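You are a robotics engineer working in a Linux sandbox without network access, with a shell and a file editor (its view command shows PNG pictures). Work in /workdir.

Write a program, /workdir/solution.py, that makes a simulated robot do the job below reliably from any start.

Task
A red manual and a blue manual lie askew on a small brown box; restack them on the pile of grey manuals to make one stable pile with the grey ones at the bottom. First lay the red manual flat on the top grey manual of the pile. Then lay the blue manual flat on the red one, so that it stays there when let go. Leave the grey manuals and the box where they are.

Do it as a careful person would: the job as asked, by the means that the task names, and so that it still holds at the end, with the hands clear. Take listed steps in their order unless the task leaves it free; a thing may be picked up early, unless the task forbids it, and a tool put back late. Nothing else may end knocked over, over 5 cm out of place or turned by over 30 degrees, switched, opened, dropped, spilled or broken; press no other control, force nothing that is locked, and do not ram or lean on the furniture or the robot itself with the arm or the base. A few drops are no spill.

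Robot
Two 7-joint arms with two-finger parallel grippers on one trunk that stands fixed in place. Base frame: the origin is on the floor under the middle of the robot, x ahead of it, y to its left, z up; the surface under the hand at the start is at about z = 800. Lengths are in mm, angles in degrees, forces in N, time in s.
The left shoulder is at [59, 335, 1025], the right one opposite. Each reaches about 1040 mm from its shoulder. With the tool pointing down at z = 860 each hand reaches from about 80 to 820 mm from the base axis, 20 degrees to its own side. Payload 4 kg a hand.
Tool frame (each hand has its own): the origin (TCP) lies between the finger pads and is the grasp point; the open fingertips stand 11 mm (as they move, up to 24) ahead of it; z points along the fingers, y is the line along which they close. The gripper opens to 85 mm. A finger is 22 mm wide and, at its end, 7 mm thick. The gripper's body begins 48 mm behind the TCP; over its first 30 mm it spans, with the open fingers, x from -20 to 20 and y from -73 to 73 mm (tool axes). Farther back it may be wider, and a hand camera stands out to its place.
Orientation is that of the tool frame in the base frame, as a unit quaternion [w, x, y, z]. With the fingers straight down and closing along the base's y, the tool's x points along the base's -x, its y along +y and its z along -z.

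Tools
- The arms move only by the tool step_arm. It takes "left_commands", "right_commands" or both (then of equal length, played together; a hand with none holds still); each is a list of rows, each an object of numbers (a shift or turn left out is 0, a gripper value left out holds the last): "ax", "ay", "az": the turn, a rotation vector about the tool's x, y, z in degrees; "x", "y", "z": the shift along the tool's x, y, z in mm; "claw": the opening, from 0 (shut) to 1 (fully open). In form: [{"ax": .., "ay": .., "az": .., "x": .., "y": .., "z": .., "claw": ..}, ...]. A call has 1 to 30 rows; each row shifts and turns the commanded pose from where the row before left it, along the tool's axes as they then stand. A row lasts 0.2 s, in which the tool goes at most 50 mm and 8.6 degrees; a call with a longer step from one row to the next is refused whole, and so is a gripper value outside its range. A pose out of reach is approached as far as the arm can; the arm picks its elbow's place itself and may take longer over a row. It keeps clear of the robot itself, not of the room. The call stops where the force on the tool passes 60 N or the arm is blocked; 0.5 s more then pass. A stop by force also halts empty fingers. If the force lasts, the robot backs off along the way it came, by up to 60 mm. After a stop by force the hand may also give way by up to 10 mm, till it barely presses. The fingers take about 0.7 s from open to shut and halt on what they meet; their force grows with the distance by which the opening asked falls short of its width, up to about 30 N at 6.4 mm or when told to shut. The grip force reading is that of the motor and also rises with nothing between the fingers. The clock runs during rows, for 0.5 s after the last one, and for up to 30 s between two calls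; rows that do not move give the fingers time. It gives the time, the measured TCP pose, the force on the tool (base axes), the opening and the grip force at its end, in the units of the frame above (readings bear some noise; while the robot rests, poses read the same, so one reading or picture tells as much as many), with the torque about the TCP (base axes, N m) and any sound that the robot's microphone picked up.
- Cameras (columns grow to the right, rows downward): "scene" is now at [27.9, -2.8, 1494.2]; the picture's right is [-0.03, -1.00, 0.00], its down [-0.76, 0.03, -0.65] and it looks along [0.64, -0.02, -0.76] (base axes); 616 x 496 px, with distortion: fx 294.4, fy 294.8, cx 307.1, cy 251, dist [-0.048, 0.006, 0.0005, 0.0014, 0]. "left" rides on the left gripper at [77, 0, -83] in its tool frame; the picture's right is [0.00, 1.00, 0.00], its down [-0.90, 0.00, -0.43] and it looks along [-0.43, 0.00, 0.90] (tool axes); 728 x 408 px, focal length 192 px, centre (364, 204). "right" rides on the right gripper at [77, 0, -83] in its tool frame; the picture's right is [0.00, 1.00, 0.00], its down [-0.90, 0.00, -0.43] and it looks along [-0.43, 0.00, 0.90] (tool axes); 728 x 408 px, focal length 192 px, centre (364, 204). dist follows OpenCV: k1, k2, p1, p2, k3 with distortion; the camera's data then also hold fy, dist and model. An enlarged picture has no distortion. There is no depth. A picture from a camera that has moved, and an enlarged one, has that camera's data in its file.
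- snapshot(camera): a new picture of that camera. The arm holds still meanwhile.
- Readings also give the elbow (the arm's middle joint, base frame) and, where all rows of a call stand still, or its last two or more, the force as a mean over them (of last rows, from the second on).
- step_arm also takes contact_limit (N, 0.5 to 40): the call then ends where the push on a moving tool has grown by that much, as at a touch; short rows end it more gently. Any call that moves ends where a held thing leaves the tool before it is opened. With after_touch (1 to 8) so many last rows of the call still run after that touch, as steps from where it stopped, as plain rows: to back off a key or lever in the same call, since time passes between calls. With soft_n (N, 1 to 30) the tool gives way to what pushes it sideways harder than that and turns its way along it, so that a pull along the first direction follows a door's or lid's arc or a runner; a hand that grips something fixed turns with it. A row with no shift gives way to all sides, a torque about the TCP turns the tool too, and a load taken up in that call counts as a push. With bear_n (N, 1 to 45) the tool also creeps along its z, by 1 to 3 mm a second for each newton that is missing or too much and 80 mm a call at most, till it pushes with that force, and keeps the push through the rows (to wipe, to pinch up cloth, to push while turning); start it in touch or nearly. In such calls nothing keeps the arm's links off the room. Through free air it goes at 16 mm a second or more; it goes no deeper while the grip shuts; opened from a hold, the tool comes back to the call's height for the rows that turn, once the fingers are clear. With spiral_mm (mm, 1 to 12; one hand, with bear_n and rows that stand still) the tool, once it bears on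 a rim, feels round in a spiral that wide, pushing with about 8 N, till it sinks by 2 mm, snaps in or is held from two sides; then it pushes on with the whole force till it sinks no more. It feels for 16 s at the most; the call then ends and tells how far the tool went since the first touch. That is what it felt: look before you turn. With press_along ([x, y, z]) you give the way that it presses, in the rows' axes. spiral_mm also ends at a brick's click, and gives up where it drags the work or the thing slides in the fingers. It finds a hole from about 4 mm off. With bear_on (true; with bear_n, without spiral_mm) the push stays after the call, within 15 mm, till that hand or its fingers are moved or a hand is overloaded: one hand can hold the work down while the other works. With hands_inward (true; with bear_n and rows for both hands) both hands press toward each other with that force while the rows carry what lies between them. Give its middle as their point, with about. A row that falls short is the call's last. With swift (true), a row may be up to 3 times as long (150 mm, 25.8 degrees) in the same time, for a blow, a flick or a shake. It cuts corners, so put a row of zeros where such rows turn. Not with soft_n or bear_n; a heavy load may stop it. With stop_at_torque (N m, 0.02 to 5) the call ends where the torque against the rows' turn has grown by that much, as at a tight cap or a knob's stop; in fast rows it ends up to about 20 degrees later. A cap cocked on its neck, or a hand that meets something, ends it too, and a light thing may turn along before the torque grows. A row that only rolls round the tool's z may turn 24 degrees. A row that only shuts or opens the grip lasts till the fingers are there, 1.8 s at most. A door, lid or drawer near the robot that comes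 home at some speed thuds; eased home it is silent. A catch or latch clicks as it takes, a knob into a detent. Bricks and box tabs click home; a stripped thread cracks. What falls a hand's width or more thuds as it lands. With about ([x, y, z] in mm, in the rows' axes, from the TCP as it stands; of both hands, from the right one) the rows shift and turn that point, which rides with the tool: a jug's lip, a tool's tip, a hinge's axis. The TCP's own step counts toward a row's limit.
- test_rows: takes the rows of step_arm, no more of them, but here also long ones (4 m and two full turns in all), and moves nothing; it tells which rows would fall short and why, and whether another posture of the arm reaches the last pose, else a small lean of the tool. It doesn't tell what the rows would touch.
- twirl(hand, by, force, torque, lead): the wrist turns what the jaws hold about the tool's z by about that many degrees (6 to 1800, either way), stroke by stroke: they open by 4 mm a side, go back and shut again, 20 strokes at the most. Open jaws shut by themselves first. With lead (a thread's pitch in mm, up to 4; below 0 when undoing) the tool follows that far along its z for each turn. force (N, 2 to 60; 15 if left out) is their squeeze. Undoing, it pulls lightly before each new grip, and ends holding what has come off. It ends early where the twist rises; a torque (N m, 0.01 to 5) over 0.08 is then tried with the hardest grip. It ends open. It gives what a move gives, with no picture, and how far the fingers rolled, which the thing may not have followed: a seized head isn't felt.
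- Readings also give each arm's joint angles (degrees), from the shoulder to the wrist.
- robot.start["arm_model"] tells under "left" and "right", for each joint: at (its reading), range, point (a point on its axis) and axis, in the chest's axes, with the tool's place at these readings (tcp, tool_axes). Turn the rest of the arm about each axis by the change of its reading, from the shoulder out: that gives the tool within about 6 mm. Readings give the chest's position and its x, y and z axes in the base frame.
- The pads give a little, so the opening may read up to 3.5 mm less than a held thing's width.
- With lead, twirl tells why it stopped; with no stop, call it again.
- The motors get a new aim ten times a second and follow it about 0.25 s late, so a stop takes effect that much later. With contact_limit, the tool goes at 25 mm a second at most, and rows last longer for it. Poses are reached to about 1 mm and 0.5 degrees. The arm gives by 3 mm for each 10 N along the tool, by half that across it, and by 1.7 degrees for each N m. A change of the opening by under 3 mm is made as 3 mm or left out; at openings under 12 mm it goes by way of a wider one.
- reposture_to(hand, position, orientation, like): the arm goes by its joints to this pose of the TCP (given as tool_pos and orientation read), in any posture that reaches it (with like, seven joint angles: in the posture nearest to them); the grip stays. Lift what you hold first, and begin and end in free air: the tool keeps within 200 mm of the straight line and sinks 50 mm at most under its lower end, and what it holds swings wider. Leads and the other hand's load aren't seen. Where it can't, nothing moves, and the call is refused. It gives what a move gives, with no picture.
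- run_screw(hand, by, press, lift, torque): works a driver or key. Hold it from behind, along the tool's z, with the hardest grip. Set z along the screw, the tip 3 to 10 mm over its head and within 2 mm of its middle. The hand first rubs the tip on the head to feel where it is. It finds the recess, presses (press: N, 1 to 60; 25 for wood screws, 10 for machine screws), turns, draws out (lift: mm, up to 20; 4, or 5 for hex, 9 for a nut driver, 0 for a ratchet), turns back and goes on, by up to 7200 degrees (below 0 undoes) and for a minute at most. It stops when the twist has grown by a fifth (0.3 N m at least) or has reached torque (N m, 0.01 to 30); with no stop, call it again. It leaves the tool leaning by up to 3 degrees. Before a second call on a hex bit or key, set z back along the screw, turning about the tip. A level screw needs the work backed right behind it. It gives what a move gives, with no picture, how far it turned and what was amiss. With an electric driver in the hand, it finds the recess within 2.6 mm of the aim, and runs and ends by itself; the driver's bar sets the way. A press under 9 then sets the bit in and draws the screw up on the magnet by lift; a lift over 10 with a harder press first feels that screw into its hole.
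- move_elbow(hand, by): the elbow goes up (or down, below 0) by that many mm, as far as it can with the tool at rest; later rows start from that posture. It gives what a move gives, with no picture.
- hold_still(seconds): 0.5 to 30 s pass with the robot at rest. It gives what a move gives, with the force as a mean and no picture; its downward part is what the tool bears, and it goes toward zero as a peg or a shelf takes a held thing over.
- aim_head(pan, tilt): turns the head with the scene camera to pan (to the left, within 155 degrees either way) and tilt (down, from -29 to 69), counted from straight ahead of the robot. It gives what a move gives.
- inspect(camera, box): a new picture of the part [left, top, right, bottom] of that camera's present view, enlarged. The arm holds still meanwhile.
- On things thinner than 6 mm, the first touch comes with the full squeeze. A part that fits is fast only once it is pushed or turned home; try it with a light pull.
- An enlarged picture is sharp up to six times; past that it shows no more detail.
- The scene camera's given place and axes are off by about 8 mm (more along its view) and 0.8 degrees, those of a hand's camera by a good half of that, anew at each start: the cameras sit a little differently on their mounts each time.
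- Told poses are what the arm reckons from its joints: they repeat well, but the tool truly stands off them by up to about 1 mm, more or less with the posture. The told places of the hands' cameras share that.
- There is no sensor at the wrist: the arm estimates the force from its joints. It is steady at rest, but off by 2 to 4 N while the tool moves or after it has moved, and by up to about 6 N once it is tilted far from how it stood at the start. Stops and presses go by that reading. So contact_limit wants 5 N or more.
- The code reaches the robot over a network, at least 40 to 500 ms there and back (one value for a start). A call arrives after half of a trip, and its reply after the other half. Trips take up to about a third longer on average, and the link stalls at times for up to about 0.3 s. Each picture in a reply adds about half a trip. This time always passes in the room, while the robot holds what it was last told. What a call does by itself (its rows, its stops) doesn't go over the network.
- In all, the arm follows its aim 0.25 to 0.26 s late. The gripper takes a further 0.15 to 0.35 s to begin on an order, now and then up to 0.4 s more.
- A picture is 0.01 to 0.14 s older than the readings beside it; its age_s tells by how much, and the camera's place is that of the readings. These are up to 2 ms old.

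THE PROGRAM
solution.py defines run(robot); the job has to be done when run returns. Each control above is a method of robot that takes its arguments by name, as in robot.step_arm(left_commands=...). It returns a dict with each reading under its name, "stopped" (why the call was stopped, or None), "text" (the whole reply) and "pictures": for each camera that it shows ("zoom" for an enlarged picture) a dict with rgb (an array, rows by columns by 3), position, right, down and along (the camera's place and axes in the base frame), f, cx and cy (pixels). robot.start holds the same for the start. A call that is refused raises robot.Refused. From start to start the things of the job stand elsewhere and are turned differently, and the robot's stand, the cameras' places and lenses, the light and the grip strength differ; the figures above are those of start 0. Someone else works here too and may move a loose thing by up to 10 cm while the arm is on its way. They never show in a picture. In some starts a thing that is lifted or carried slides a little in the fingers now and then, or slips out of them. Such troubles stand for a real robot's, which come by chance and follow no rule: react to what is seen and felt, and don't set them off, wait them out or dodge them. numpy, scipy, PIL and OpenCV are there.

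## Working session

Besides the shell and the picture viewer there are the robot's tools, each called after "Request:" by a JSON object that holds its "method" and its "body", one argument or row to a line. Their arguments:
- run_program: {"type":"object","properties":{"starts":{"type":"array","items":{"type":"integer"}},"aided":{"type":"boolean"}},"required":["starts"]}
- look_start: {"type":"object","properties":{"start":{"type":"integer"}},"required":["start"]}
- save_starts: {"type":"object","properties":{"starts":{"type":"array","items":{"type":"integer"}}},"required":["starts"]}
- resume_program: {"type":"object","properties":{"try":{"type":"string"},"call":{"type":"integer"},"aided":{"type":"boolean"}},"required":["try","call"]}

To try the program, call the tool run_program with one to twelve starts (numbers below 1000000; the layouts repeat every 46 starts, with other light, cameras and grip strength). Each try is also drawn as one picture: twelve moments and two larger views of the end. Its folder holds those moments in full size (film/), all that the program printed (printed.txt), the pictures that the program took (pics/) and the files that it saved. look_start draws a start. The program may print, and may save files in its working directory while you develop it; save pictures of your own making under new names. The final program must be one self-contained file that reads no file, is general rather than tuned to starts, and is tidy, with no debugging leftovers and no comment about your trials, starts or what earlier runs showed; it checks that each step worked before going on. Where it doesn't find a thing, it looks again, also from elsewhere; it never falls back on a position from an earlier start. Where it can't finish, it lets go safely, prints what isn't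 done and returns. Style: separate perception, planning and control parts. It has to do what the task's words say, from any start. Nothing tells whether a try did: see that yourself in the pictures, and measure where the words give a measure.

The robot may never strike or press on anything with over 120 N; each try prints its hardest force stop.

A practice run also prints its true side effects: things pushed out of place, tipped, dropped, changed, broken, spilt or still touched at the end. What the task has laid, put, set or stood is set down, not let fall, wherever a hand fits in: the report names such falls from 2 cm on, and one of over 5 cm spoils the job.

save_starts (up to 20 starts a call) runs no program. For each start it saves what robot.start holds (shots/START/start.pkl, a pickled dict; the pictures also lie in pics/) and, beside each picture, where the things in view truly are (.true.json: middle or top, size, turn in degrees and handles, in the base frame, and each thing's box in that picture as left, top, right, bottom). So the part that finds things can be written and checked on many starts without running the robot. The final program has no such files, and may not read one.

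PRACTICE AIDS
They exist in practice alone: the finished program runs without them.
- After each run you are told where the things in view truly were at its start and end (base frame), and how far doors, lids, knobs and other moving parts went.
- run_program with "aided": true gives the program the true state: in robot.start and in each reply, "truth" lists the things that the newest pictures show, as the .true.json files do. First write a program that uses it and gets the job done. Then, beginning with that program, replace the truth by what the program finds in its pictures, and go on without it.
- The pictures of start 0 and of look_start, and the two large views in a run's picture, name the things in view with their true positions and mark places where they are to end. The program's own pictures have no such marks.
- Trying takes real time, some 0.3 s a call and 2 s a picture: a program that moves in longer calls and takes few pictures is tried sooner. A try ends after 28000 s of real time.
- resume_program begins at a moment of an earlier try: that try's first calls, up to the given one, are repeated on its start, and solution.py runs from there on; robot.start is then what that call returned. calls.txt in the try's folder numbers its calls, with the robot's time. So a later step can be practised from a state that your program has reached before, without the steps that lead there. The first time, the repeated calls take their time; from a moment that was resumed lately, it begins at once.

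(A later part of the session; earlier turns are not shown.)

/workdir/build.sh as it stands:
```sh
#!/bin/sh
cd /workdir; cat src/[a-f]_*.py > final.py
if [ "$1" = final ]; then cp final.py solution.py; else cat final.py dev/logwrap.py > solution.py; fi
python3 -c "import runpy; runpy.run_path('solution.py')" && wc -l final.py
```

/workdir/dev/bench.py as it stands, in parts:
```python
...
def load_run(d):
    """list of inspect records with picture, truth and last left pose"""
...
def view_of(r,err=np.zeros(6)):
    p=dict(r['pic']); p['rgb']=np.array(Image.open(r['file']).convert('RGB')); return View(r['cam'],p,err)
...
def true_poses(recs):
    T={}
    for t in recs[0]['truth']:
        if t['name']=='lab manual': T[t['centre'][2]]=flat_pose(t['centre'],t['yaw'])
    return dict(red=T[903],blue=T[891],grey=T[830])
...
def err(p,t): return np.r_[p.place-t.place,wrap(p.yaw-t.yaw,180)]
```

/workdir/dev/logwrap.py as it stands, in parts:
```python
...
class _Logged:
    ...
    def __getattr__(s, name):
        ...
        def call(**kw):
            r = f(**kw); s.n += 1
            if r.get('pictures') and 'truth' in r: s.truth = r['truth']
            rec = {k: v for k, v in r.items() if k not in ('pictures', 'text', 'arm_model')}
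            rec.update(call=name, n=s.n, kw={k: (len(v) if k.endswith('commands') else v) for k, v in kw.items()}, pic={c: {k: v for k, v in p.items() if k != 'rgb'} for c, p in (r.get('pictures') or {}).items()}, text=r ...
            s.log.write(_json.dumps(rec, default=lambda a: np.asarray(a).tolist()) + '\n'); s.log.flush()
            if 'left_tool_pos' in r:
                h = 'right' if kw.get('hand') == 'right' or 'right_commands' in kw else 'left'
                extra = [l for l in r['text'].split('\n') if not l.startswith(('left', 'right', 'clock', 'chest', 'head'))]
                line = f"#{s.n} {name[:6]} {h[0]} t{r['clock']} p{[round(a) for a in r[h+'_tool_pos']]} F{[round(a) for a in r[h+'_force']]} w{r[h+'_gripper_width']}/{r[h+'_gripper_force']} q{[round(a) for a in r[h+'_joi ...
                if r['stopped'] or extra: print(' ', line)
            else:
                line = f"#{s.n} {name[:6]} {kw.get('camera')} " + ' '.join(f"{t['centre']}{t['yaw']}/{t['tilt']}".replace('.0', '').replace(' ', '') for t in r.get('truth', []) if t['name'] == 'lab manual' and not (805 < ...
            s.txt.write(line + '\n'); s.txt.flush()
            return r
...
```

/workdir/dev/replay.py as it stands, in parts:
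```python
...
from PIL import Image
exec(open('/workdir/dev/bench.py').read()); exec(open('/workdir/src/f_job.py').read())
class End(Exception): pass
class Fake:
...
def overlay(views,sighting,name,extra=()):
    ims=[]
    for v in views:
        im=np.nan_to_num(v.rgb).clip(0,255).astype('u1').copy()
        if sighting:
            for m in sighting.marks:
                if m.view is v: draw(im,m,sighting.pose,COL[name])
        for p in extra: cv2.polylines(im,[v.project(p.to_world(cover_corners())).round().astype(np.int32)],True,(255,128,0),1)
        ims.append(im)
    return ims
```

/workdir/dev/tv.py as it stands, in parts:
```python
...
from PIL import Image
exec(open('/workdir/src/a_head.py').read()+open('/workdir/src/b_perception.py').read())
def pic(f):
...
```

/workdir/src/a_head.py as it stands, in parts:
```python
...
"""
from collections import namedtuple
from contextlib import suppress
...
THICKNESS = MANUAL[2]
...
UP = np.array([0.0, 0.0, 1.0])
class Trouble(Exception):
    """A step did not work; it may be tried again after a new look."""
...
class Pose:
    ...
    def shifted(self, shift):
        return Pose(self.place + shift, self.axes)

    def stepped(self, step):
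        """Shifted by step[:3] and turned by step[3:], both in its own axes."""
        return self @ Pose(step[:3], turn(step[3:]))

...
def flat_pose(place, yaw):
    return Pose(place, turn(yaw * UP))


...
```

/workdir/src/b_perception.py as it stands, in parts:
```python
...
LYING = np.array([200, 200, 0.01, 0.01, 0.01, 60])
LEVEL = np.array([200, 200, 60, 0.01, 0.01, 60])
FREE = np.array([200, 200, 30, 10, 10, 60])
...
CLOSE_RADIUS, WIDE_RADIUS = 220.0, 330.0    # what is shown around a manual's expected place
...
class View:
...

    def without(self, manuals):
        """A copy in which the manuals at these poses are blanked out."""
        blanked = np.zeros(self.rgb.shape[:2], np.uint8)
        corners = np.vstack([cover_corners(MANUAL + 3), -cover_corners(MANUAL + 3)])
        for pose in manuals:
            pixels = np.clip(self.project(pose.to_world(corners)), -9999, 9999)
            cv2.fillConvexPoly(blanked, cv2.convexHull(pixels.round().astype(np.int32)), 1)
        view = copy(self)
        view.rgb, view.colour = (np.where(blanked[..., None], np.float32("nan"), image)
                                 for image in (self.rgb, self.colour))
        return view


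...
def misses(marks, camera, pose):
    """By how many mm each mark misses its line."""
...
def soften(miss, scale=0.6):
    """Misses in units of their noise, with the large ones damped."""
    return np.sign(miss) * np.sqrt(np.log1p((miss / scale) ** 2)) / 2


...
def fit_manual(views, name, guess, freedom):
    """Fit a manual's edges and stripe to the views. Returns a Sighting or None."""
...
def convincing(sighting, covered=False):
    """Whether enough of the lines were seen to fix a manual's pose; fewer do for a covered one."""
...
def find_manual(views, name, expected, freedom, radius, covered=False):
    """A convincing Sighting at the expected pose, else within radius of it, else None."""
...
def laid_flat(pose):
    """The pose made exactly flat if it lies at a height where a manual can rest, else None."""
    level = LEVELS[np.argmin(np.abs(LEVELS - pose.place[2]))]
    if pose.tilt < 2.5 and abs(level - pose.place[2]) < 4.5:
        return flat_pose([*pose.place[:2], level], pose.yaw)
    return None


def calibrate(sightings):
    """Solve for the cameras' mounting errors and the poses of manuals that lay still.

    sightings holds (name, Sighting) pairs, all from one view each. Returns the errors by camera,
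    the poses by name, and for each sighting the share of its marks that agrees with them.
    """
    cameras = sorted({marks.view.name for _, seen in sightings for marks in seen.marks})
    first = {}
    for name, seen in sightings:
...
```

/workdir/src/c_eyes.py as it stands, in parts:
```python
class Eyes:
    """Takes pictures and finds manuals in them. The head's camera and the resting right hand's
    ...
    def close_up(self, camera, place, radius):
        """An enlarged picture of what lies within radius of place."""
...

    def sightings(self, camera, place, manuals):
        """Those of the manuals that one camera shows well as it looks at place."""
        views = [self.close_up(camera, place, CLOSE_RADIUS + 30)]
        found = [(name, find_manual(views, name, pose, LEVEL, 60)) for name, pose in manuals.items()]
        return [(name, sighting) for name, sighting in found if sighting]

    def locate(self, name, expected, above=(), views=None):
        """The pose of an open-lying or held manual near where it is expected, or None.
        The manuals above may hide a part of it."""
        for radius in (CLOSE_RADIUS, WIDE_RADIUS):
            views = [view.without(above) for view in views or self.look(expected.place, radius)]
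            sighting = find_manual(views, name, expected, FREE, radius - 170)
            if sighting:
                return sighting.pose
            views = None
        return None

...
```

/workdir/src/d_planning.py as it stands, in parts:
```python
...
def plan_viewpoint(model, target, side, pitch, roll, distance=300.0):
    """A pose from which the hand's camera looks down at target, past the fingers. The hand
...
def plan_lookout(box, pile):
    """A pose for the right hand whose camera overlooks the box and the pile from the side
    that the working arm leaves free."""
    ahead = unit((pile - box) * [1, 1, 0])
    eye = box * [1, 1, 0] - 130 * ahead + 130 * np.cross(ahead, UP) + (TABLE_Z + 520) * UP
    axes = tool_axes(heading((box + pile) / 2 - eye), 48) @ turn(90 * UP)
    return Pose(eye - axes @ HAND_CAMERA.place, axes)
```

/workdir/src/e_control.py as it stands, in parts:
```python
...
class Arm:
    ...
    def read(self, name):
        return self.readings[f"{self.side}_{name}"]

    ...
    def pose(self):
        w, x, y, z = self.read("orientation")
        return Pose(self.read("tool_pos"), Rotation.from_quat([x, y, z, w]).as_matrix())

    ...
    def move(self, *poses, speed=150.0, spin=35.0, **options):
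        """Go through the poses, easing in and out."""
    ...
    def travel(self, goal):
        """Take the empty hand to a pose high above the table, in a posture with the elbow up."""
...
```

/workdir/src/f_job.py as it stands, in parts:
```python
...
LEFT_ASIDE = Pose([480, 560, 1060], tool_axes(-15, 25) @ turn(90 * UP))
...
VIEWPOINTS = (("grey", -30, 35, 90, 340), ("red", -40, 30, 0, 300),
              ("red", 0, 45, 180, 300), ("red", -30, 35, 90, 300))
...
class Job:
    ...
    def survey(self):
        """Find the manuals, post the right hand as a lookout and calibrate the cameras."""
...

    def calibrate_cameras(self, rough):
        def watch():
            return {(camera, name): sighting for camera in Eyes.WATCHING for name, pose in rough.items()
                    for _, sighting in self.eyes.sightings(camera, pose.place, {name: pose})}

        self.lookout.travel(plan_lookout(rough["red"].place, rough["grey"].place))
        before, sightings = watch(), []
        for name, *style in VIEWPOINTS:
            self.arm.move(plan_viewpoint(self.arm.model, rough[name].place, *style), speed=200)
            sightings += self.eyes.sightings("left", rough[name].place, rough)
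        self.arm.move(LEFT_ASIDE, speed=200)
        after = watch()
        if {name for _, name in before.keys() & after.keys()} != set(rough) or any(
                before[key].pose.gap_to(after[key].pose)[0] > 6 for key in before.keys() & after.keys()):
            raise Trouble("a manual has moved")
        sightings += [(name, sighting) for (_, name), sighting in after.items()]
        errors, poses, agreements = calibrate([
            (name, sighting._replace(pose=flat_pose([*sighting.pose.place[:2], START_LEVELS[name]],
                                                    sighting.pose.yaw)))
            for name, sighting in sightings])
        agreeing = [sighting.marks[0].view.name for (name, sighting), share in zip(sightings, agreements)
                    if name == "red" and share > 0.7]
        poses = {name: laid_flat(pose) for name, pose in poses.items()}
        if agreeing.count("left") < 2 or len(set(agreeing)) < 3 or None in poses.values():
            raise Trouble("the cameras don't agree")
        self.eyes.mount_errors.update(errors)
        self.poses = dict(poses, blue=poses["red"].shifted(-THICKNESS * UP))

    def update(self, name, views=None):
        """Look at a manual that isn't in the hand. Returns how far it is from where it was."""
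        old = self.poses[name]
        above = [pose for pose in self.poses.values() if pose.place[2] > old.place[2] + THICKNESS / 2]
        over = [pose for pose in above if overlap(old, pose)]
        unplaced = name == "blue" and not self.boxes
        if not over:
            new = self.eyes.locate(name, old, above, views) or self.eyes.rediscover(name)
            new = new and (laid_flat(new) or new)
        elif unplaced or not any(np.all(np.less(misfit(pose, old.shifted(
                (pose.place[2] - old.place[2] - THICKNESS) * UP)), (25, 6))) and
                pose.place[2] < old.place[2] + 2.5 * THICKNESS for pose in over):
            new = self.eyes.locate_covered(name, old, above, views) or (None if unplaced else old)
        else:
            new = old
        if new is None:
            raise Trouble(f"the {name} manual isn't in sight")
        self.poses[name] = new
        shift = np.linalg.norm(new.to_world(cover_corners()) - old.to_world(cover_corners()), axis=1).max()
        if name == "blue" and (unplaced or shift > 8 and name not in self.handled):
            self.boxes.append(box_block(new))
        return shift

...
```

View /workdir/tmp/m.png

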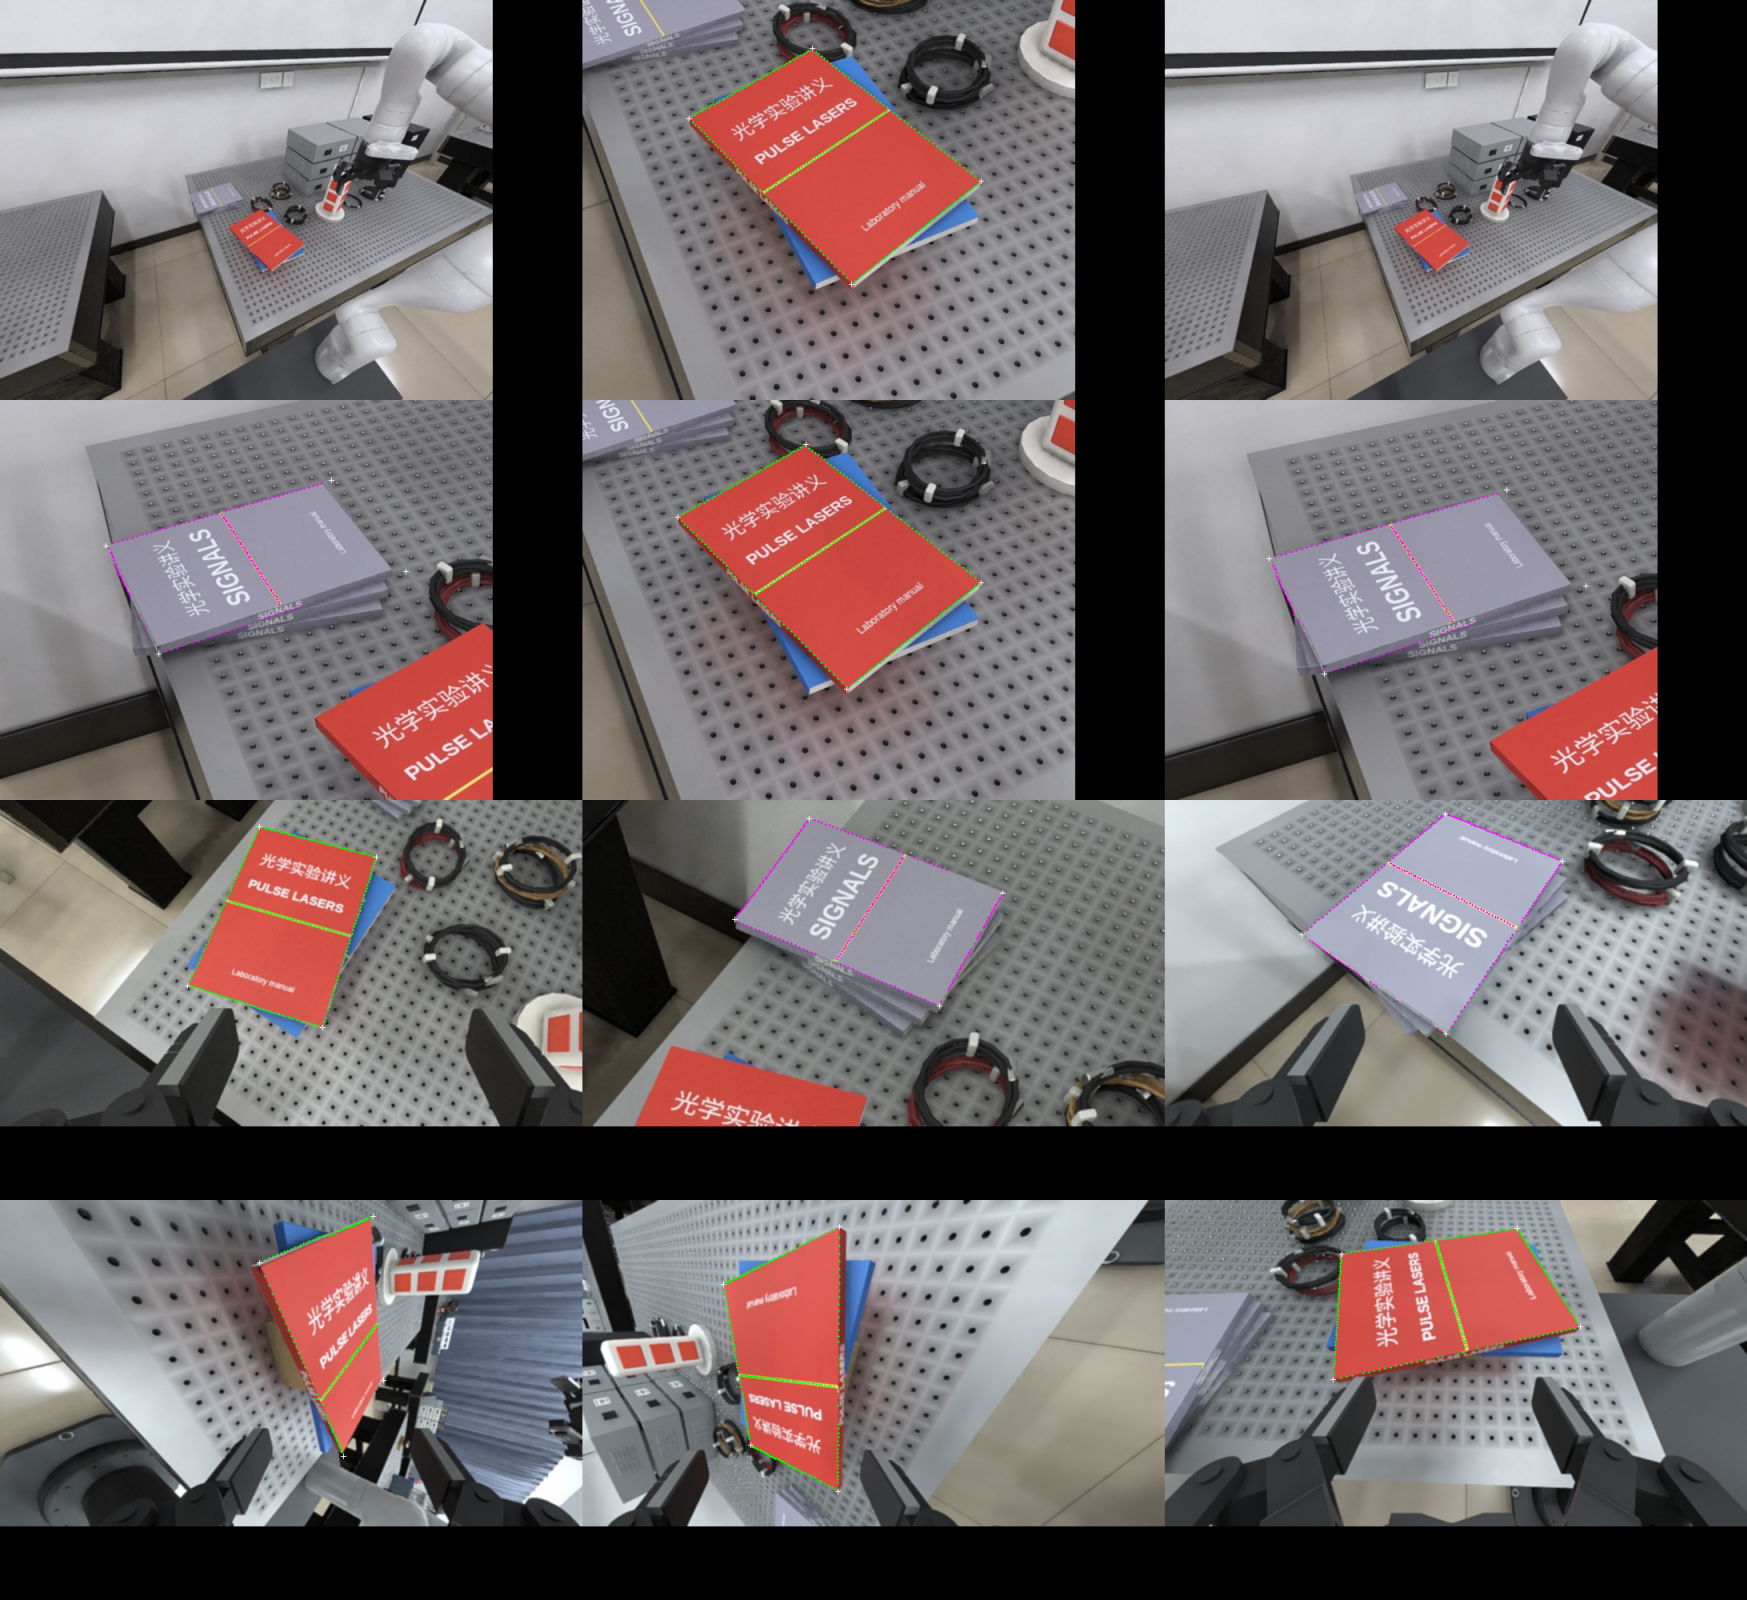

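```bash
cd /workdir && python3 - <<'EOF'
p='src/b_perception.py'; s=open(p).read()
s=s.replace('''    def without(self, manuals):''','''    def corrected(self, mount_error):
        view = copy(self)
        view.camera = self.told.stepped(mount_error)
        return view

    def without(self, manuals):''')
s=s.replace("LEVEL = np.array([200, 200, 60, 0.01, 0.01, 60])","LEVEL = np.array([200, 200, 15, 0.6, 0.6, 60])")
i=s.index("def calibrate(sightings):")
s=s[:i]+'''def adjust(sightings, guesses):
    """Solve for the cameras' mounting errors and the poses of manuals that lay still.

    sightings holds (name, Marks) pairs. Returns the errors by camera, the poses by name, and
    for each sighting whether its marks agree with them.
    """
    cameras = sorted({marks.view.name for _, marks in sightings})
    moving = list(dict.fromkeys(marks.view for _, marks in sightings if marks.view.name == "left"))
    spread = np.array([[8, 8, 12, .8, .8, .8] if name == "scene" else [5, 5, 7, .5, .5, .5]
                       for name in cameras] +
                      [[100, 100, 0.7 if name == "red" else 15, 0.05, 0.05, 30] for name in guesses] +
                      [[0.6, 0.6, 0.6, 0.08, 0.08, 0.08]] * len(moving))

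    def unpack(scaled):
        steps = iter(scaled.reshape(-1, 6) * spread)
        errors = {name: next(steps) for name in cameras}
        poses = {name: pose.stepped(next(steps)) for name, pose in guesses.items()}
        return errors, poses, {view: next(steps) for view in moving}

    def all_misses(scaled):
        errors, poses, wobbles = unpack(scaled)
        found = []
        for name, marks in sightings:
            camera = marks.view.told.stepped(errors[marks.view.name] + wobbles.get(marks.view, 0))
            found.append(misses(marks, camera, poses[name]))
        return found

    scaled = np.zeros(spread.size)
    for scale in (8.0, 0.6):
        scaled = least_squares(lambda x: np.append(soften(np.concatenate(all_misses(x)), scale), x),
                               scaled, method="lm", max_nfev=25 * spread.size).x
    errors, poses, _ = unpack(scaled)
    return errors, poses, [np.mean(np.abs(miss) < 1.5) > 0.7 for miss in all_misses(scaled)]


def calibrate(looks, rough):
    """The cameras' mounting errors and the poses of the red and the top grey manual.

    looks holds (name, View) pairs: the manual that a view was aimed at. The red manual, whose
    edges can't be mistaken for others, comes first and sharpens the search for the grey one.
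    """
    errors, poses, sightings = {}, {}, []
    for name in ("red", "grey"):
        views = [view.corrected(errors.get(view.name, np.zeros(6))) for aim, view in looks if aim == name]
        together = fit_manual(views, name, rough[name], LEVEL) if errors else None
        poses[name] = laid_flat(together.pose) or rough[name] if convincing(together) else rough[name]
        found = [find_manual([view], name, poses[name], LEVEL, 90) for view in views]
        sightings += [(name, sighting.marks[0]) for sighting in found if sighting]
        if not any(found):
            raise Trouble(f"the {name} manual isn't in sight")
        errors, poses, agreements = adjust(sightings, poses)
    agreeing = Counter((name, marks.view.name) for (name, marks), agrees in zip(sightings, agreements) if agrees)
    poses = {name: laid_flat(pose) for name, pose in poses.items()}
    # The watching cameras look before and after the left hand's, to be sure that nothing moved.
    if (min(agreeing["red", camera] for camera in ("scene", "right", "left")) < 2 or
            max(agreeing["grey", camera] for camera in ("scene", "right")) < 2 or None in poses.values()):
        raise Trouble("the pictures don't agree")
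    return errors, poses
'''
open(p,'w').write(s)
p='src/a_head.py'; s=open(p).read()
s=s.replace("from collections import namedtuple","from collections import Counter, namedtuple")
open(p,'w').write(s)

p='src/c_eyes.py'; s=open(p).read()
i=s.index("    def sightings(self"); j=s.index("    def locate(self")
s=s[:i]+s[j:]
s=s.replace('''                if sighting:
                    return sighting.pose
        return None

    def locate(''','''                if sighting:
                    return flat_pose([*sighting.pose.place[:2], level], sighting.pose.yaw)
        return None

    def locate(''')
open(p,'w').write(s)

p='src/f_job.py'; s=open(p).read()
i=s.index("    def calibrate_cameras(self"); j=s.index("    def update(self")
s=s[:i]+'''    def calibrate_cameras(self, rough):
        def look(camera, name):
            return name, self.eyes.close_up(camera, rough[name].place, CLOSE_RADIUS + 30)

        self.lookout.travel(plan_lookout(rough["red"].place, rough["grey"].place))
        looks = [look(camera, name) for camera in Eyes.WATCHING for name in rough]
        for name, *style in VIEWPOINTS:
            self.arm.move(plan_viewpoint(self.arm.model, rough[name].place, *style), speed=200)
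            looks.append(look("left", name))
        self.arm.move(LEFT_ASIDE, speed=200)
        looks += [look(camera, name) for camera in Eyes.WATCHING for name in rough]
        self.eyes.mount_errors, poses = calibrate(looks, rough)
        self.poses = dict(poses, blue=poses["red"].shifted(-THICKNESS * UP))

'''+s[j:]
open(p,'w').write(s)
EOF
cat > tmp/a.py <<'EOF'
exec(open('/workdir/dev/replay.py').read())
for d in sys.argv[1:]:
    r=Fake('/workdir/runs/'+d); job=Job(r); t=time.time()
    _adj=adjust
    def adjust(s,g):
        o=_adj(s,g); print('  ',[(n[0],m.view.name[0],int(a)) for (n,m),a in zip(s,o[2])],{k:err(p,true_poses([dict(truth=r.truth)])[k]) for k,p in o[1].items()}); return o
    job.survey(); adjust=_adj
    T=true_poses([dict(truth=r.truth)])
    print(d,time.time()-t,job.eyes.mount_errors,{k:err(p,T[k]) for k,p in job.poses.items()})
EOF
python3 tmp/a.py 008_start4 008_start5 008_start9 008_start10
```

```text
   [('r', 's', 1), ('r', 'r', 1), ('r', 'l', 1), ('r', 'l', 1), ('r', 'l', 1), ('r', 's', 1), ('r', 'r', 1)] {'red': array([ 0.3, -0.7, -0. , -0.1])}
   [('r', 's', 1), ('r', 'r', 1), ('r', 'l', 1), ('r', 'l', 1), ('r', 'l', 1), ('r', 's', 1), ('r', 'r', 1), ('g', 's', 1), ('g', 'r', 1), ('g', 'l', 1), ('g', 's', 1), ('g', 'r', 1)] {'red': array([ 0.5, -1.2, -0.3, -0.1]), 'grey': array([ 1. , -0.8, -0.4, -0. ])}
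008_start4 5.0538365840911865 {'left': array([ 0.4, -2. ,  3.5, -0.1,  0.4,  0.1]), 'right': array([ 1.5, -1.1, -1.4, -0.1,  0.2, -0.1]), 'scene': array([-3.8, -0.9,  2.3, -0.2,  0.2, -0.1])} {'red': array([ 0.5, -1.2,  0. , -0.1]), 'grey': array([ 1. , -0.8,  0. , -0. ]), 'blue': array([-6.5,  5.8,  0. , 14.9])}
Surveying again: the left hand fell shortTraceback (most recent call last):
  File "/workdir/tmp/a.py", line 7, in <module>
    job.survey(); adjust=_adj
    ~~~~~~~~~~^^
  File "<string>", line 35, in survey
  File "<string>", line 1017, in travel
  File "<string>", line 999, in move
  File "<string>", line 977, in play
  File "<string>", line 969, in call
  File "<string>", line 18, in call
End: diverged at 13: step_arm vs inspect
```

```bash
cd /workdir && cat > tmp/a.py <<'EOF'
exec(open('/workdir/dev/replay.py').read())
for d in sys.argv[1:]:
    recs=load_run('/workdir/runs/'+d); T=true_poses(recs); t=time.time()
    aims=['red','grey','red','grey','grey','red','red','red','red','grey','red','grey']
    looks=[(a,view_of(r)) for a,r in zip(aims,recs[4:16])]
    rough={}
    for name,r in (('red',recs[1]),('grey',recs[3])):
        s=find_manual([view_of(r)],name,T[name],LEVEL,50); rough[name]=flat_pose([*s.pose.place[:2],T[name].place[2]],s.pose.yaw); print(' rough',err(rough[name],T[name]))
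    _adj=adjust
    def adjust(s,g):
        o=_adj(s,g); print('  ',''.join(f'{n[0]}{m.view.name[0]}{int(a)} ' for (n,m),a in zip(s,o[2])),{k:err(p,T[k]) for k,p in o[1].items()}); return o
    e,p=calibrate(looks,rough); adjust=_adj
    print(d,round(time.time()-t,1),e)
EOF
python3 tmp/a.py 008_start4 008_start5 008_start9 008_start10
```

```text
 rough [ 0.5 -1.8  0.   0. ]
 rough [ 2.  -0.9  0.   0.1]
   rs1 rr1 rl1 rl1 rl1 rs1 rr1  {'red': array([ 0.3, -0.7, -0. , -0.1])}
   rs1 rr1 rl1 rl1 rl1 rs1 rr1 gs1 gr1 gl1 gs1 gr1  {'red': array([ 0.5, -1.2, -0.3, -0. ]), 'grey': array([ 1. , -0.8, -0.4, -0. ])}
008_start4 4.7 {'left': array([ 0.4, -2. ,  3.5, -0.1,  0.4,  0.1]), 'right': array([ 1.5, -1.1, -1.4, -0.1,  0.2, -0.1]), 'scene': array([-3.8, -0.9,  2.4, -0.2,  0.2, -0.1])}
 rough [ -9.7 -13.7   0.   -0.9]
 rough [-37.2 -18.    0.   -0.3]
   rs1 rr1 rl1 rl1 rl1 rs1 rr1  {'red': array([ 0.2,  0.2, -0.3, -0.1])}
   rs1 rr1 rl1 rl1 rl1 rs1 rr1 gs1 gr1 gl1 gs1 gr1  {'red': array([ 0.1, -0.7, -0.7,  0. ]), 'grey': array([ 0.9,  0.7, -0.8,  0.1])}
008_start5 7.1 {'left': array([ 1.4,  0.4,  8.1,  0.1,  0.2, -0.1]), 'right': array([-3.4,  5.5,  1.2, -0.2, -0.4, -0.2]), 'scene': array([ -8.7, -10.6, -13.7,   0.4,  -0.7,  -0.8])}
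 rough [-0.8  1.2  0.   0.1]
 rough [1.4 2.9 0.  0.1]
   rs1 rr1 rl1 rl1 rl1 rs1 rr1  {'red': array([-1.4,  1. , -0.1, -0.1])}
   rs1 rr1 rl1 rl1 rl1 rs1 rr1 gs1 gr1 gl1 gs1 gr1  {'red': array([-0.5, -0.6, -1. , -0. ]), 'grey': array([ 0.4, -0.2, -1.8, -0. ])}
008_start9 5.4 {'left': array([-4.4,  1.1,  5.3,  0.1, -0.1,  0.2]), 'right': array([1.2, 1.4, 3.7, 0.3, 0.2, 0.4]), 'scene': array([-2.2, -1.1, -4.7,  0.2,  0.2, -0.2])}
 rough [ 0.3 20.4  0.   0.5]
 rough [ 0.4 24.2  0.   0.5]
   rs1 rr1 rl1 rl1 rl1 rs1 rr1  {'red': array([-0.8,  0.6, -0.1, -0.1])}
   rs1 rr1 rl1 rl1 rl1 rs1 rr1 gs1 gr1 gl1 gs1 gr1  {'red': array([-0.1, -0.6, -0.9, -0.1]), 'grey': array([ 0.4, -0.7, -1.3, -0.1])}
008_start10 4.5 {'left': array([-1.9,  0.1, -4. , -0.4, -0.1, -0.5]), 'right': array([-4.7,  6.9,  1.5, -0.1,  0.5,  0.2]), 'scene': array([ 1.9, -1.5, -8.3, -0.3,  1.1, -0.3])}
```

```bash
cd /workdir && python3 - <<'EOF'
p='dev/logwrap.py'; s=open(p).read()
s=s.replace("s.n = 0\n","s.n = 0\n        import pickle; pickle.dump(dict(robot.start), open('start.pkl', 'wb'))\n",1)
s=s.replace("            r = f(**kw); s.n += 1\n","""            try: r = f(**kw); s.n += 1
            except s.Refused as e:
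                s.log.write(_json.dumps(dict(call=name, n=s.n, refused=str(e))) + '\\n'); s.txt.write(f'REFUSED {name} {e}\\n'); print('  REFUSED', s.n, name, e); raise
""")
open(p,'w').write(s)
EOF
./build.sh
```

```text
1313 final.py
```

Request:
{"method": "run_program", "body": {
  "starts": [4,5,9,10],
  "aided": true
}}

```text
start 4: the program ran to its end; ended at 309 s after 151 calls; force stops 0; side effects: none; picture: runs/009_start4/film.png
truly, at the start (base frame, mm): lab manual middle [629.0, 50.0, 903.0], turned -30.0 degrees; lab manual middle [777.0, 226.0, 830.0], turned 49.0 degrees; lab manual middle [636.0, 43.0, 891.0], turned -45.0 degrees; burn paper box middle [636.0, 43.0, 842.0], turned -45.0 degrees
truly, at the end (base frame, mm): lab manual middle [778.0, 228.0, 842.0], turned 49.0 degrees; lab manual middle [778.0, 225.0, 830.0], turned 49.0 degrees; lab manual middle [775.0, 228.0, 854.0], turned -131.0 degrees; burn paper box middle [636.0, 43.0, 842.0], turned -45.0 degrees; tied lead coil middle [805.0, -227.0, 828.0], turned -8.0 degrees; tied lead coil middle [812.0, -36.0, 828.0], turned 66.0 degrees; tied lead coil middle [805.0, -227.0, 809.0], turned -45.0 degrees; tied lead coil middle [812.0, -36.0, 809.0], turned 29.0 degrees
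  BIG ERROR 114 locate_covered red [-3.1 -5.8 -0.   0.3]
Done: the red manual lies on the grey pile and the blue one on the red.

start 5: the program ran to its end; ended at 228 s after 138 calls; force stops 0; side effects: none; picture: runs/009_start5/film.png
truly, at the start (base frame, mm): lab manual middle [480.0, -310.0, 903.0], turned -75.0 degrees; lab manual middle [900.0, -219.0, 830.0], turned 4.0 degrees; lab manual middle [480.0, -320.0, 891.0], turned -90.0 degrees; burn paper box middle [480.0, -320.0, 842.0], turned -90.0 degrees; tied lead coil middle [600.0, -559.0, 828.0], turned -53.0 degrees; tied lead coil middle [600.0, -559.0, 809.0], turned -90.0 degrees
truly, at the end (base frame, mm): lab manual middle [897.0, -216.0, 842.0], turned 3.0 degrees; lab manual middle [900.0, -220.0, 830.0], turned 4.0 degrees; lab manual middle [883.0, -217.0, 854.0], turned 3.0 degrees; burn paper box middle [480.0, -320.0, 842.0], turned -90.0 degrees; socket tower middle [560.0, -749.0, 920.0], turned -70.0 degrees
  BIG ERROR 69 locate_covered grey [-9.4  0.3  0.   0.2]
  BIG ERROR 109 locate_covered red [-10.8   0.1  -0.    0.4]
Done: the red manual lies on the grey pile and the blue one on the red.

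start 9: the program ran to its end; ended at 246 s after 140 calls; force stops 0; side effects: none; picture: runs/009_start9/film.png
truly, at the start (base frame, mm): lab manual middle [629.0, 50.0, 903.0], turned -30.0 degrees; lab manual middle [1022.0, 471.0, 830.0], turned 49.0 degrees; lab manual middle [636.0, 43.0, 891.0], turned -45.0 degrees; burn paper box middle [636.0, 43.0, 842.0], turned -45.0 degrees
truly, at the end (base frame, mm): lab manual middle [1018.0, 469.0, 842.0], turned 50.0 degrees; lab manual middle [1022.0, 470.0, 830.0], turned 49.0 degrees; lab manual middle [1005.0, 457.0, 854.0], turned 49.0 degrees; burn paper box middle [636.0, 43.0, 842.0], turned -45.0 degrees
  BIG ERROR 109 locate_covered red [ -5.9 -15.9   0.   -0.4]
  BIG ERROR 112 locate_covered red [-11.2 -11.4   0.   -0.3]
Done: the red manual lies on the grey pile and the blue one on the red.

start 10: the program ran to its end; ended at 385 s after 238 calls; force stops 0; side effects: none; picture: runs/009_start10/film.png
truly, at the start (base frame, mm): lab manual middle [629.0, 120.0, 903.0], turned -30.0 degrees; lab manual middle [836.0, 355.0, 830.0], turned 49.0 degrees; lab manual middle [636.0, 113.0, 891.0], turned -45.0 degrees; burn paper box middle [636.0, 113.0, 842.0], turned -45.0 degrees
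truly, at the end (base frame, mm): lab manual middle [835.0, 358.0, 842.0], turned 50.0 degrees; lab manual middle [837.0, 354.0, 830.0], turned 49.0 degrees; lab manual middle [831.0, 353.0, 854.0], turned 51.0 degrees; burn paper box middle [636.0, 113.0, 842.0], turned -45.0 degrees; tied lead coil middle [864.0, -98.0, 828.0], turned -8.0 degrees
Starting over with the blue manual: it can't be let go as it is held
Starting over with the blue manual: it can't be let go as it is held
Starting over with the blue manual: it can't be let go as it is held
Starting over with the blue manual: it can't be let go as it is held
Done: the red manual lies on the grey pile and the blue one on the red.
```

```bash
cd /workdir && sed -n '/== pinch/,$p' runs/009_start5/brief.txt | cut -c1-150 | grep -v 'inspec right' | head -190
```

```text
== pinch ['red']
#30 repost l t67.0 p[583,-131,1031] F[1,0,0] w85.1/0.0 q[15,54,0,73,95,-78,-145] e1273  
#31 step_a l t68.4 p[583,-130,1030] F[1,0,0] w43.7/0.1 q[15,54,0,73,95,-78,-145] e1273  
#32 inspec scene [480,-310,903]-75/0 [900,-219,830]4/0 [480,-320,891]-90/0 [900,-219,818]-3/0 [900,-219,806]-10/0
   -> locate red [480.5,-310.7,903.3]-74.8/0.8 err [ 0.5 -0.7  0.3  0.2]
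#34 step_a l t71.2 p[583,-132,903] F[0,1,1] w43.7/0.1 q[12,73,-5,70,89,-83,-127] e1150  
#35 inspec scene [480,-310,903]-75/0 [900,-219,830]4/0 [480,-320,891]-90/0 [900,-219,818]-3/0 [900,-219,806]-10/0
   -> locate red [480.4,-310.7,903.4]-74.7/0.8 err [ 0.4 -0.7  0.4  0.3]
#37 step_a l t76.1 p[573,-194,904] F[1,3,2] w43.7/0.0 q[18,73,-7,68,85,-78,-127] e1146  
#38 step_a l t77.5 p[573,-194,903] F[1,3,2] w12.0/32.8 q[18,73,-7,68,85,-78,-127] e1146  
== carry ['grey']
#39 step_a l t79.1 p[574,-195,925] F[0,1,-4] w12.0/32.8 q[18,71,-7,68,86,-77,-130] e1162  
#40 inspec scene [480,-310,923]-75/1 [900,-219,830]4/0 [480,-320,891]-90/0 [900,-219,818]-3/0 [900,-219,806]-10/0
   -> locate red [480.0,-310.8,923.3]-75.2/1.6 err [ 1.  -0.8 -0.7  0.8]
#42 inspec scene [480,-310,924]-75/0 [900,-219,830]4/0 [480,-320,891]-90/0 [900,-219,818]-3/0 [900,-219,806]-10/0
   -> locate grey [900.9,-218.1,830.0]4.0/0.0 err [ 0.9  0.9  0.  -0. ]
#44 step_a l t83.7 p[687,-91,924] F[-1,1,-2] w12.0/32.6 q[12,64,-9,94,47,-68,-100] e1213  
#45 inspec scene [687,-244,921]-36/2 [900,-219,830]4/0 [480,-320,891]-90/0 [900,-219,818]-3/0 [900,-219,806]-10/0
   -> locate red [685.2,-245.0,922.9]-36.2/1.8 err [-1.8 -1.   1.9 -0.2]
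#47 inspec scene [687,-244,921]-36/2 [900,-219,830]4/0 [480,-320,891]-90/0 [900,-219,818]-3/0 [900,-219,806]-10/0
   -> locate_covered grey [901.0,-218.0,830.0]3.9/0.0 err [ 1.   1.   0.  -0.1]
#49 step_a l t89.0 p[800,-52,925] F[-1,2,-6] w12.0/32.7 q[25,66,-12,87,-12,-65,-74] e1197  
#50 inspec scene [900,-169,923]4/1 [900,-219,830]4/0 [480,-320,891]-90/0 [900,-219,818]-3/0 [900,-219,806]-10/0
   -> locate red [899.6,-168.9,923.2]4.2/0.9 err [-0.4  0.1  0.2  0.2]
   -> locate_covered grey [900.6,-218.3,830.0]4.0/0.0 err [0.6 0.7 0.  0. ]
#52 step_a l t92.0 p[807,-58,881] F[1,1,-4] w12.0/33.2 q[27,70,-10,83,-12,-63,-70] e1169  
#53 inspec scene [907,-174,865]4/7 [900,-219,830]4/0 [480,-320,891]-90/0 [900,-219,818]-3/0 [900,-219,806]-10/0
   -> locate red [907.3,-174.3,864.8]4.4/7.7 err [ 0.3 -0.3 -0.2  0.4]
   -> locate_covered grey [900.2,-218.1,830.0]4.1/0.0 err [0.2 0.9 0.  0.1]
#55 step_a l t93.9 p[807,-61,882] F[1,3,-5] w12.0/32.7 q[27,70,-10,83,-13,-62,-69] e1171  
== set_down []
#56 step_a l t96.1 p[807,-61,870] F[0,2,-2] w12.0/33.3 q[27,72,-10,82,-12,-64,-70] e1158  
#57 step_a l t98.3 p[806,-62,872] F[1,1,-1] w75.9/0.0 q[27,71,-10,82,-12,-63,-70] e1161  
#58 step_a l t101.1 p[816,-64,864] F[-1,1,0] w75.9/0.1 q[28,65,-9,80,-24,-42,-61] e1204  
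#59 inspec scene [900,-172,842]4/0 [900,-219,830]4/0 [480,-320,891]-90/0 [900,-219,818]-3/0 [900,-219,806]-10/0
   -> locate red [900.2,-172.1,842.5]4.5/0.1 err [ 0.2 -0.1  0.5  0.5]
#61 step_a l t103.5 p[798,-59,863] F[0,2,-1] w75.9/0.1 q[28,64,-10,84,-23,-45,-62] e1213  
#62 inspec scene [900,-172,842]4/0 [900,-219,830]4/0 [480,-320,891]-90/0 [900,-219,818]-3/0 [900,-219,806]-10/0
   -> locate red [900.6,-172.0,842.2]4.5/0.1 err [0.6 0.  0.2 0.5]
#64 step_a l t105.8 p[763,-47,863] F[0,0,-2] w75.9/0.1 q[28,61,-11,92,-22,-51,-64] e1227  
#65 step_a l t107.4 p[763,-47,934] F[-1,0,-2] w75.9/0.1 q[28,53,-11,93,-27,-44,-60] e1278  
#66 inspec scene [900,-172,842]4/0 [900,-219,830]4/0 [480,-320,891]-90/0 [900,-219,818]-3/0 [900,-219,806]-10/0
   -> locate blue [480.2,-321.0,891.7]-89.7/0.9 err [ 0.2 -1.   0.7  0.3]
#68 inspec scene [900,-172,842]4/0 [900,-219,830]4/0 [480,-320,891]-90/0 [900,-219,818]-3/0 [900,-219,806]-10/0
   -> locate red [900.4,-171.9,842.3]4.5/0.1 err [0.4 0.1 0.3 0.5]
   -> locate_covered grey [890.6,-218.7,830.0]4.2/0.0 err [-9.4  0.3  0.   0.2]
== push ['red']
#70 step_a l t111.0 p[763,-47,1050] F[0,3,-3] w75.9/0.1 q[31,41,-6,91,-37,-30,-52] e1344  
#71 repost l t122.1 p[916,2,1030] F[2,1,-1] w75.9/0.1 q[14,59,1,41,131,-32,148] e1241  
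#72 step_a l t123.7 p[916,2,1030] F[2,1,-1] w0.0/21.3 q[14,59,1,41,131,-32,148] e1241  
#73 step_a l t125.9 p[917,1,897] F[2,3,-3] w0.0/21.6 q[8,68,-14,48,123,-19,171] e1182  
#74 inspec scene [900,-172,842]4/0 [900,-219,830]4/0 [480,-320,891]-90/0 [900,-219,818]-3/0 [900,-219,806]-10/0
   -> locate red [900.3,-172.0,842.3]4.5/0.2 err [0.3 0.  0.3 0.5]
#76 step_a l t129.8 p[916,1,852] F[0,1,0] w0.0/21.0 q[4,74,-28,48,139,-12,168] e1145  
#77 step_a l t134.1 p[908,-61,853] F[2,3,-1] w0.0/21.6 q[12,74,-22,45,138,-11,161] e1142  
#78 step_a l t136.3 p[889,-46,908] F[0,2,1] w0.0/21.1 q[10,66,-21,52,137,-12,160] e1197  
#79 inspec scene [896,-216,842]3/0 [900,-220,830]4/0 [480,-320,891]-90/0 [900,-219,818]-3/0 [900,-219,806]-10/0
   -> locate blue [480.1,-321.1,891.8]-89.7/0.9 err [ 0.1 -1.1  0.8  0.3]
#81 inspec scene [896,-216,842]3/0 [900,-220,830]4/0 [480,-320,891]-90/0 [900,-219,818]-3/0 [900,-219,806]-10/0
   -> locate red [896.4,-215.3,841.9]3.3/0.1 err [ 0.4  0.7 -0.1  0.3]
#83 inspec scene [896,-216,842]3/0 [900,-220,830]4/0 [480,-320,891]-90/0 [900,-219,818]-3/0 [900,-219,806]-10/0
   -> locate blue [480.2,-321.1,891.7]-89.7/0.9 err [ 0.2 -1.1  0.7  0.3]
#85 inspec scene [896,-216,842]3/0 [900,-220,830]4/0 [480,-320,891]-90/0 [900,-219,818]-3/0 [900,-219,806]-10/0
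   -> locate red [896.3,-215.3,841.8]3.3/0.1 err [ 0.3  0.7 -0.2  0.3]
== pinch ['blue']
#87 step_a l t141.3 p[890,-46,1050] F[0,2,-1] w0.0/21.4 q[17,56,-2,44,140,-29,140] e1259  
#88 repost l t156.5 p[562,-167,1030] F[2,3,3] w0.0/21.4 q[19,55,-1,71,95,-78,-146] e1268  
#89 step_a l t157.9 p[562,-167,1030] F[2,3,3] w44.0/0.0 q[19,55,-1,71,95,-78,-146] e1268  
#90 inspec scene [896,-216,842]3/0 [900,-220,830]4/0 [480,-320,891]-90/0 [900,-219,818]-3/0 [900,-219,806]-10/0
   -> locate blue [480.3,-321.0,891.7]-89.7/0.9 err [ 0.3 -1.   0.7  0.3]
#92 step_a l t160.9 p[563,-167,890] F[0,1,2] w44.0/0.0 q[16,75,-6,68,89,-82,-127] e1138  
#93 inspec scene [896,-216,842]3/0 [900,-220,830]4/0 [480,-320,891]-90/0 [900,-219,818]-3/0 [900,-219,806]-10/0
   -> locate blue [480.2,-321.0,891.7]-89.7/0.9 err [ 0.2 -1.   0.7  0.3]
#95 step_a l t165.8 p[548,-231,892] F[3,2,3] w44.0/0.1 q[21,76,-8,65,86,-77,-128] e1131  
#96 step_a l t167.8 p[548,-231,891] F[3,2,3] w12.0/33.2 q[21,76,-8,65,86,-77,-128] e1131  
== carry ['red']
#97 step_a l t169.4 p[549,-230,913] F[0,1,-2] w12.0/33.0 q[22,73,-7,66,86,-77,-130] e1148  
#98 inspec scene [896,-216,842]3/0 [900,-220,830]4/0 [481,-319,912]-90/1 [900,-219,818]-3/0 [900,-219,806]-10/0
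   -> locate blue [481.2,-319.5,912.7]-89.9/1.0 err [ 0.2 -0.5  0.7  0.1]
#100 inspec scene [896,-216,842]3/0 [900,-220,830]4/0 [481,-319,912]-90/1 [900,-219,818]-3/0 [900,-219,806]-10/0
   -> locate red [896.5,-215.3,841.7]3.4/0.2 err [ 0.5  0.7 -0.3  0.4]
#102 step_a l t174.6 p[641,-162,913] F[0,1,-4] w12.0/32.8 q[23,65,-14,100,23,-71,-84] e1207  
#103 inspec scene [896,-216,842]3/0 [900,-220,830]4/0 [666,-272,912]-40/1 [900,-219,818]-3/0 [900,-219,806]-10/0
   -> locate blue [664.7,-272.1,912.7]-39.9/0.9 err [-1.3 -0.1  0.7  0.1]
#105 inspec scene [896,-216,842]3/0 [900,-220,830]4/0 [665,-272,912]-40/1 [900,-219,818]-3/0 [900,-219,806]-10/0
   -> locate red [896.7,-215.3,841.7]3.3/0.2 err [ 0.7  0.7 -0.3  0.3]
#107 step_a l t180.8 p[752,-174,914] F[0,2,-6] w12.0/32.5 q[44,77,-20,58,-48,-74,-44] e1119  
#108 inspec scene [896,-216,842]3/0 [900,-220,830]4/0 [853,-222,913]12/0 [900,-219,818]-3/0 [900,-219,806]-10/0
   -> locate blue [852.7,-222.1,913.4]12.0/0.6 err [-0.3 -0.1  0.4 -0. ]
   -> locate_covered red [885.2,-215.9,842.0]3.4/0.0 err [-10.8   0.1  -0.    0.4]
#110 step_a l t184.4 p[753,-156,882] F[0,3,-5] w12.0/32.8 q[38,73,-20,71,-39,-67,-53] e1148  
#111 inspec scene [896,-216,842]3/0 [900,-220,830]4/0 [845,-219,872]3/6 [900,-219,818]-3/0 [900,-219,806]-10/0
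   -> locate blue [845.4,-218.7,872.1]3.2/5.8 err [0.4 0.3 0.1 0.2]
   -> locate_covered red None
#113 step_a l t186.5 p[757,-157,882] F[-1,2,-4] w12.0/32.9 q[38,74,-20,70,-39,-66,-53] e1146  
== set_down []
#114 step_a l t188.7 p[757,-156,872] F[-1,3,-2] w12.0/32.0 q[39,75,-20,70,-39,-67,-54] e1136  
#115 step_a l t190.7 p[757,-157,871] F[0,3,-2] w52.1/0.0 q[39,75,-20,70,-40,-67,-53] e1137  
#116 step_a l t193.5 p[764,-158,865] F[0,1,-1] w52.1/0.1 q[35,70,-24,68,-53,-53,-39] e1173  
#117 inspec scene [896,-216,842]3/0 [900,-220,830]4/0 [847,-218,854]4/0 [900,-219,818]-3/0 [900,-219,806]-10/0
   -> locate blue [847.7,-217.6,854.0]3.8/0.2 err [ 0.7  0.4  0.  -0.2]
#119 step_a l t195.9 p[746,-154,864] F[0,1,-3] w52.1/0.1 q[36,68,-25,72,-52,-55,-42] e1182  
#120 inspec scene [896,-216,842]3/0 [900,-220,830]4/0 [847,-218,854]4/0 [900,-219,818]-3/0 [900,-219,806]-10/0
   -> locate blue [847.6,-217.7,854.1]3.8/0.2 err [ 0.6  0.3  0.1 -0.2]
#122 step_a l t198.3 p[709,-149,865] F[0,3,-2] w52.1/0.2 q[37,66,-25,79,-52,-60,-45] e1199  
#123 step_a l t199.9 p[709,-149,935] F[1,0,-3] w52.1/0.1 q[36,59,-26,80,-58,-57,-39] e1246  
#124 inspec scene [896,-216,842]3/0 [900,-220,830]4/0 [847,-218,854]4/0 [900,-219,818]-3/0 [900,-219,806]-10/0
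   -> locate blue [847.6,-217.6,854.2]3.7/0.2 err [ 0.6  0.4  0.2 -0.3]
   -> locate_covered red None
== push ['blue']
#126 step_a l t202.4 p[709,-149,935] F[1,0,-3] w0.0/24.8 q[36,59,-26,80,-58,-57,-39] e1245  
#127 step_a l t204.2 p[713,-228,909] F[0,1,-3] w0.0/24.1 q[40,65,-30,59,-76,-50,-12] e1205  
#128 inspec scene [896,-216,842]3/0 [900,-220,830]4/0 [847,-218,854]4/0 [900,-219,818]-3/0 [900,-219,806]-10/0
   -> locate blue [847.6,-217.7,854.0]3.8/0.2 err [ 0.6  0.3  0.  -0.2]
#130 step_a l t208.1 p[713,-228,865] F[0,0,-1] w0.0/24.3 q[40,69,-30,60,-72,-50,-17] e1179  
#131 step_a l t212.0 p[766,-224,865] F[-1,1,-2] w0.0/24.8 q[38,73,-31,48,-76,-46,-6] e1149  
#132 step_a l t214.2 p[741,-220,920] F[2,1,-1] w0.0/24.9 q[38,66,-32,55,-78,-49,-7] e1199  
#133 inspec scene [897,-216,842]3/0 [900,-220,830]4/0 [883,-217,854]3/0 [900,-219,818]-3/0 [900,-219,806]-10/0
   -> locate blue [883.9,-216.1,853.9]3.2/0.2 err [ 0.9  0.9 -0.1  0.2]
== finish []
#135 step_a l t217.0 p[741,-220,1050] F[1,-1,-1] w0.0/24.5 q[38,59,-37,47,-89,-54,12] e1246  
#136 repost l t227.3 p[480,560,1060] F[-1,1,-1] w0.0/24.5 q[-63,18,1,120,100,-65,-46] e1425  
#137 inspec scene [897,-216,842]3/0 [900,-220,830]4/0 [883,-217,854]3/0
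   -> locate blue [883.7,-216.0,854.0]3.2/0.2 err [0.7 1.  0.  0.2]
```

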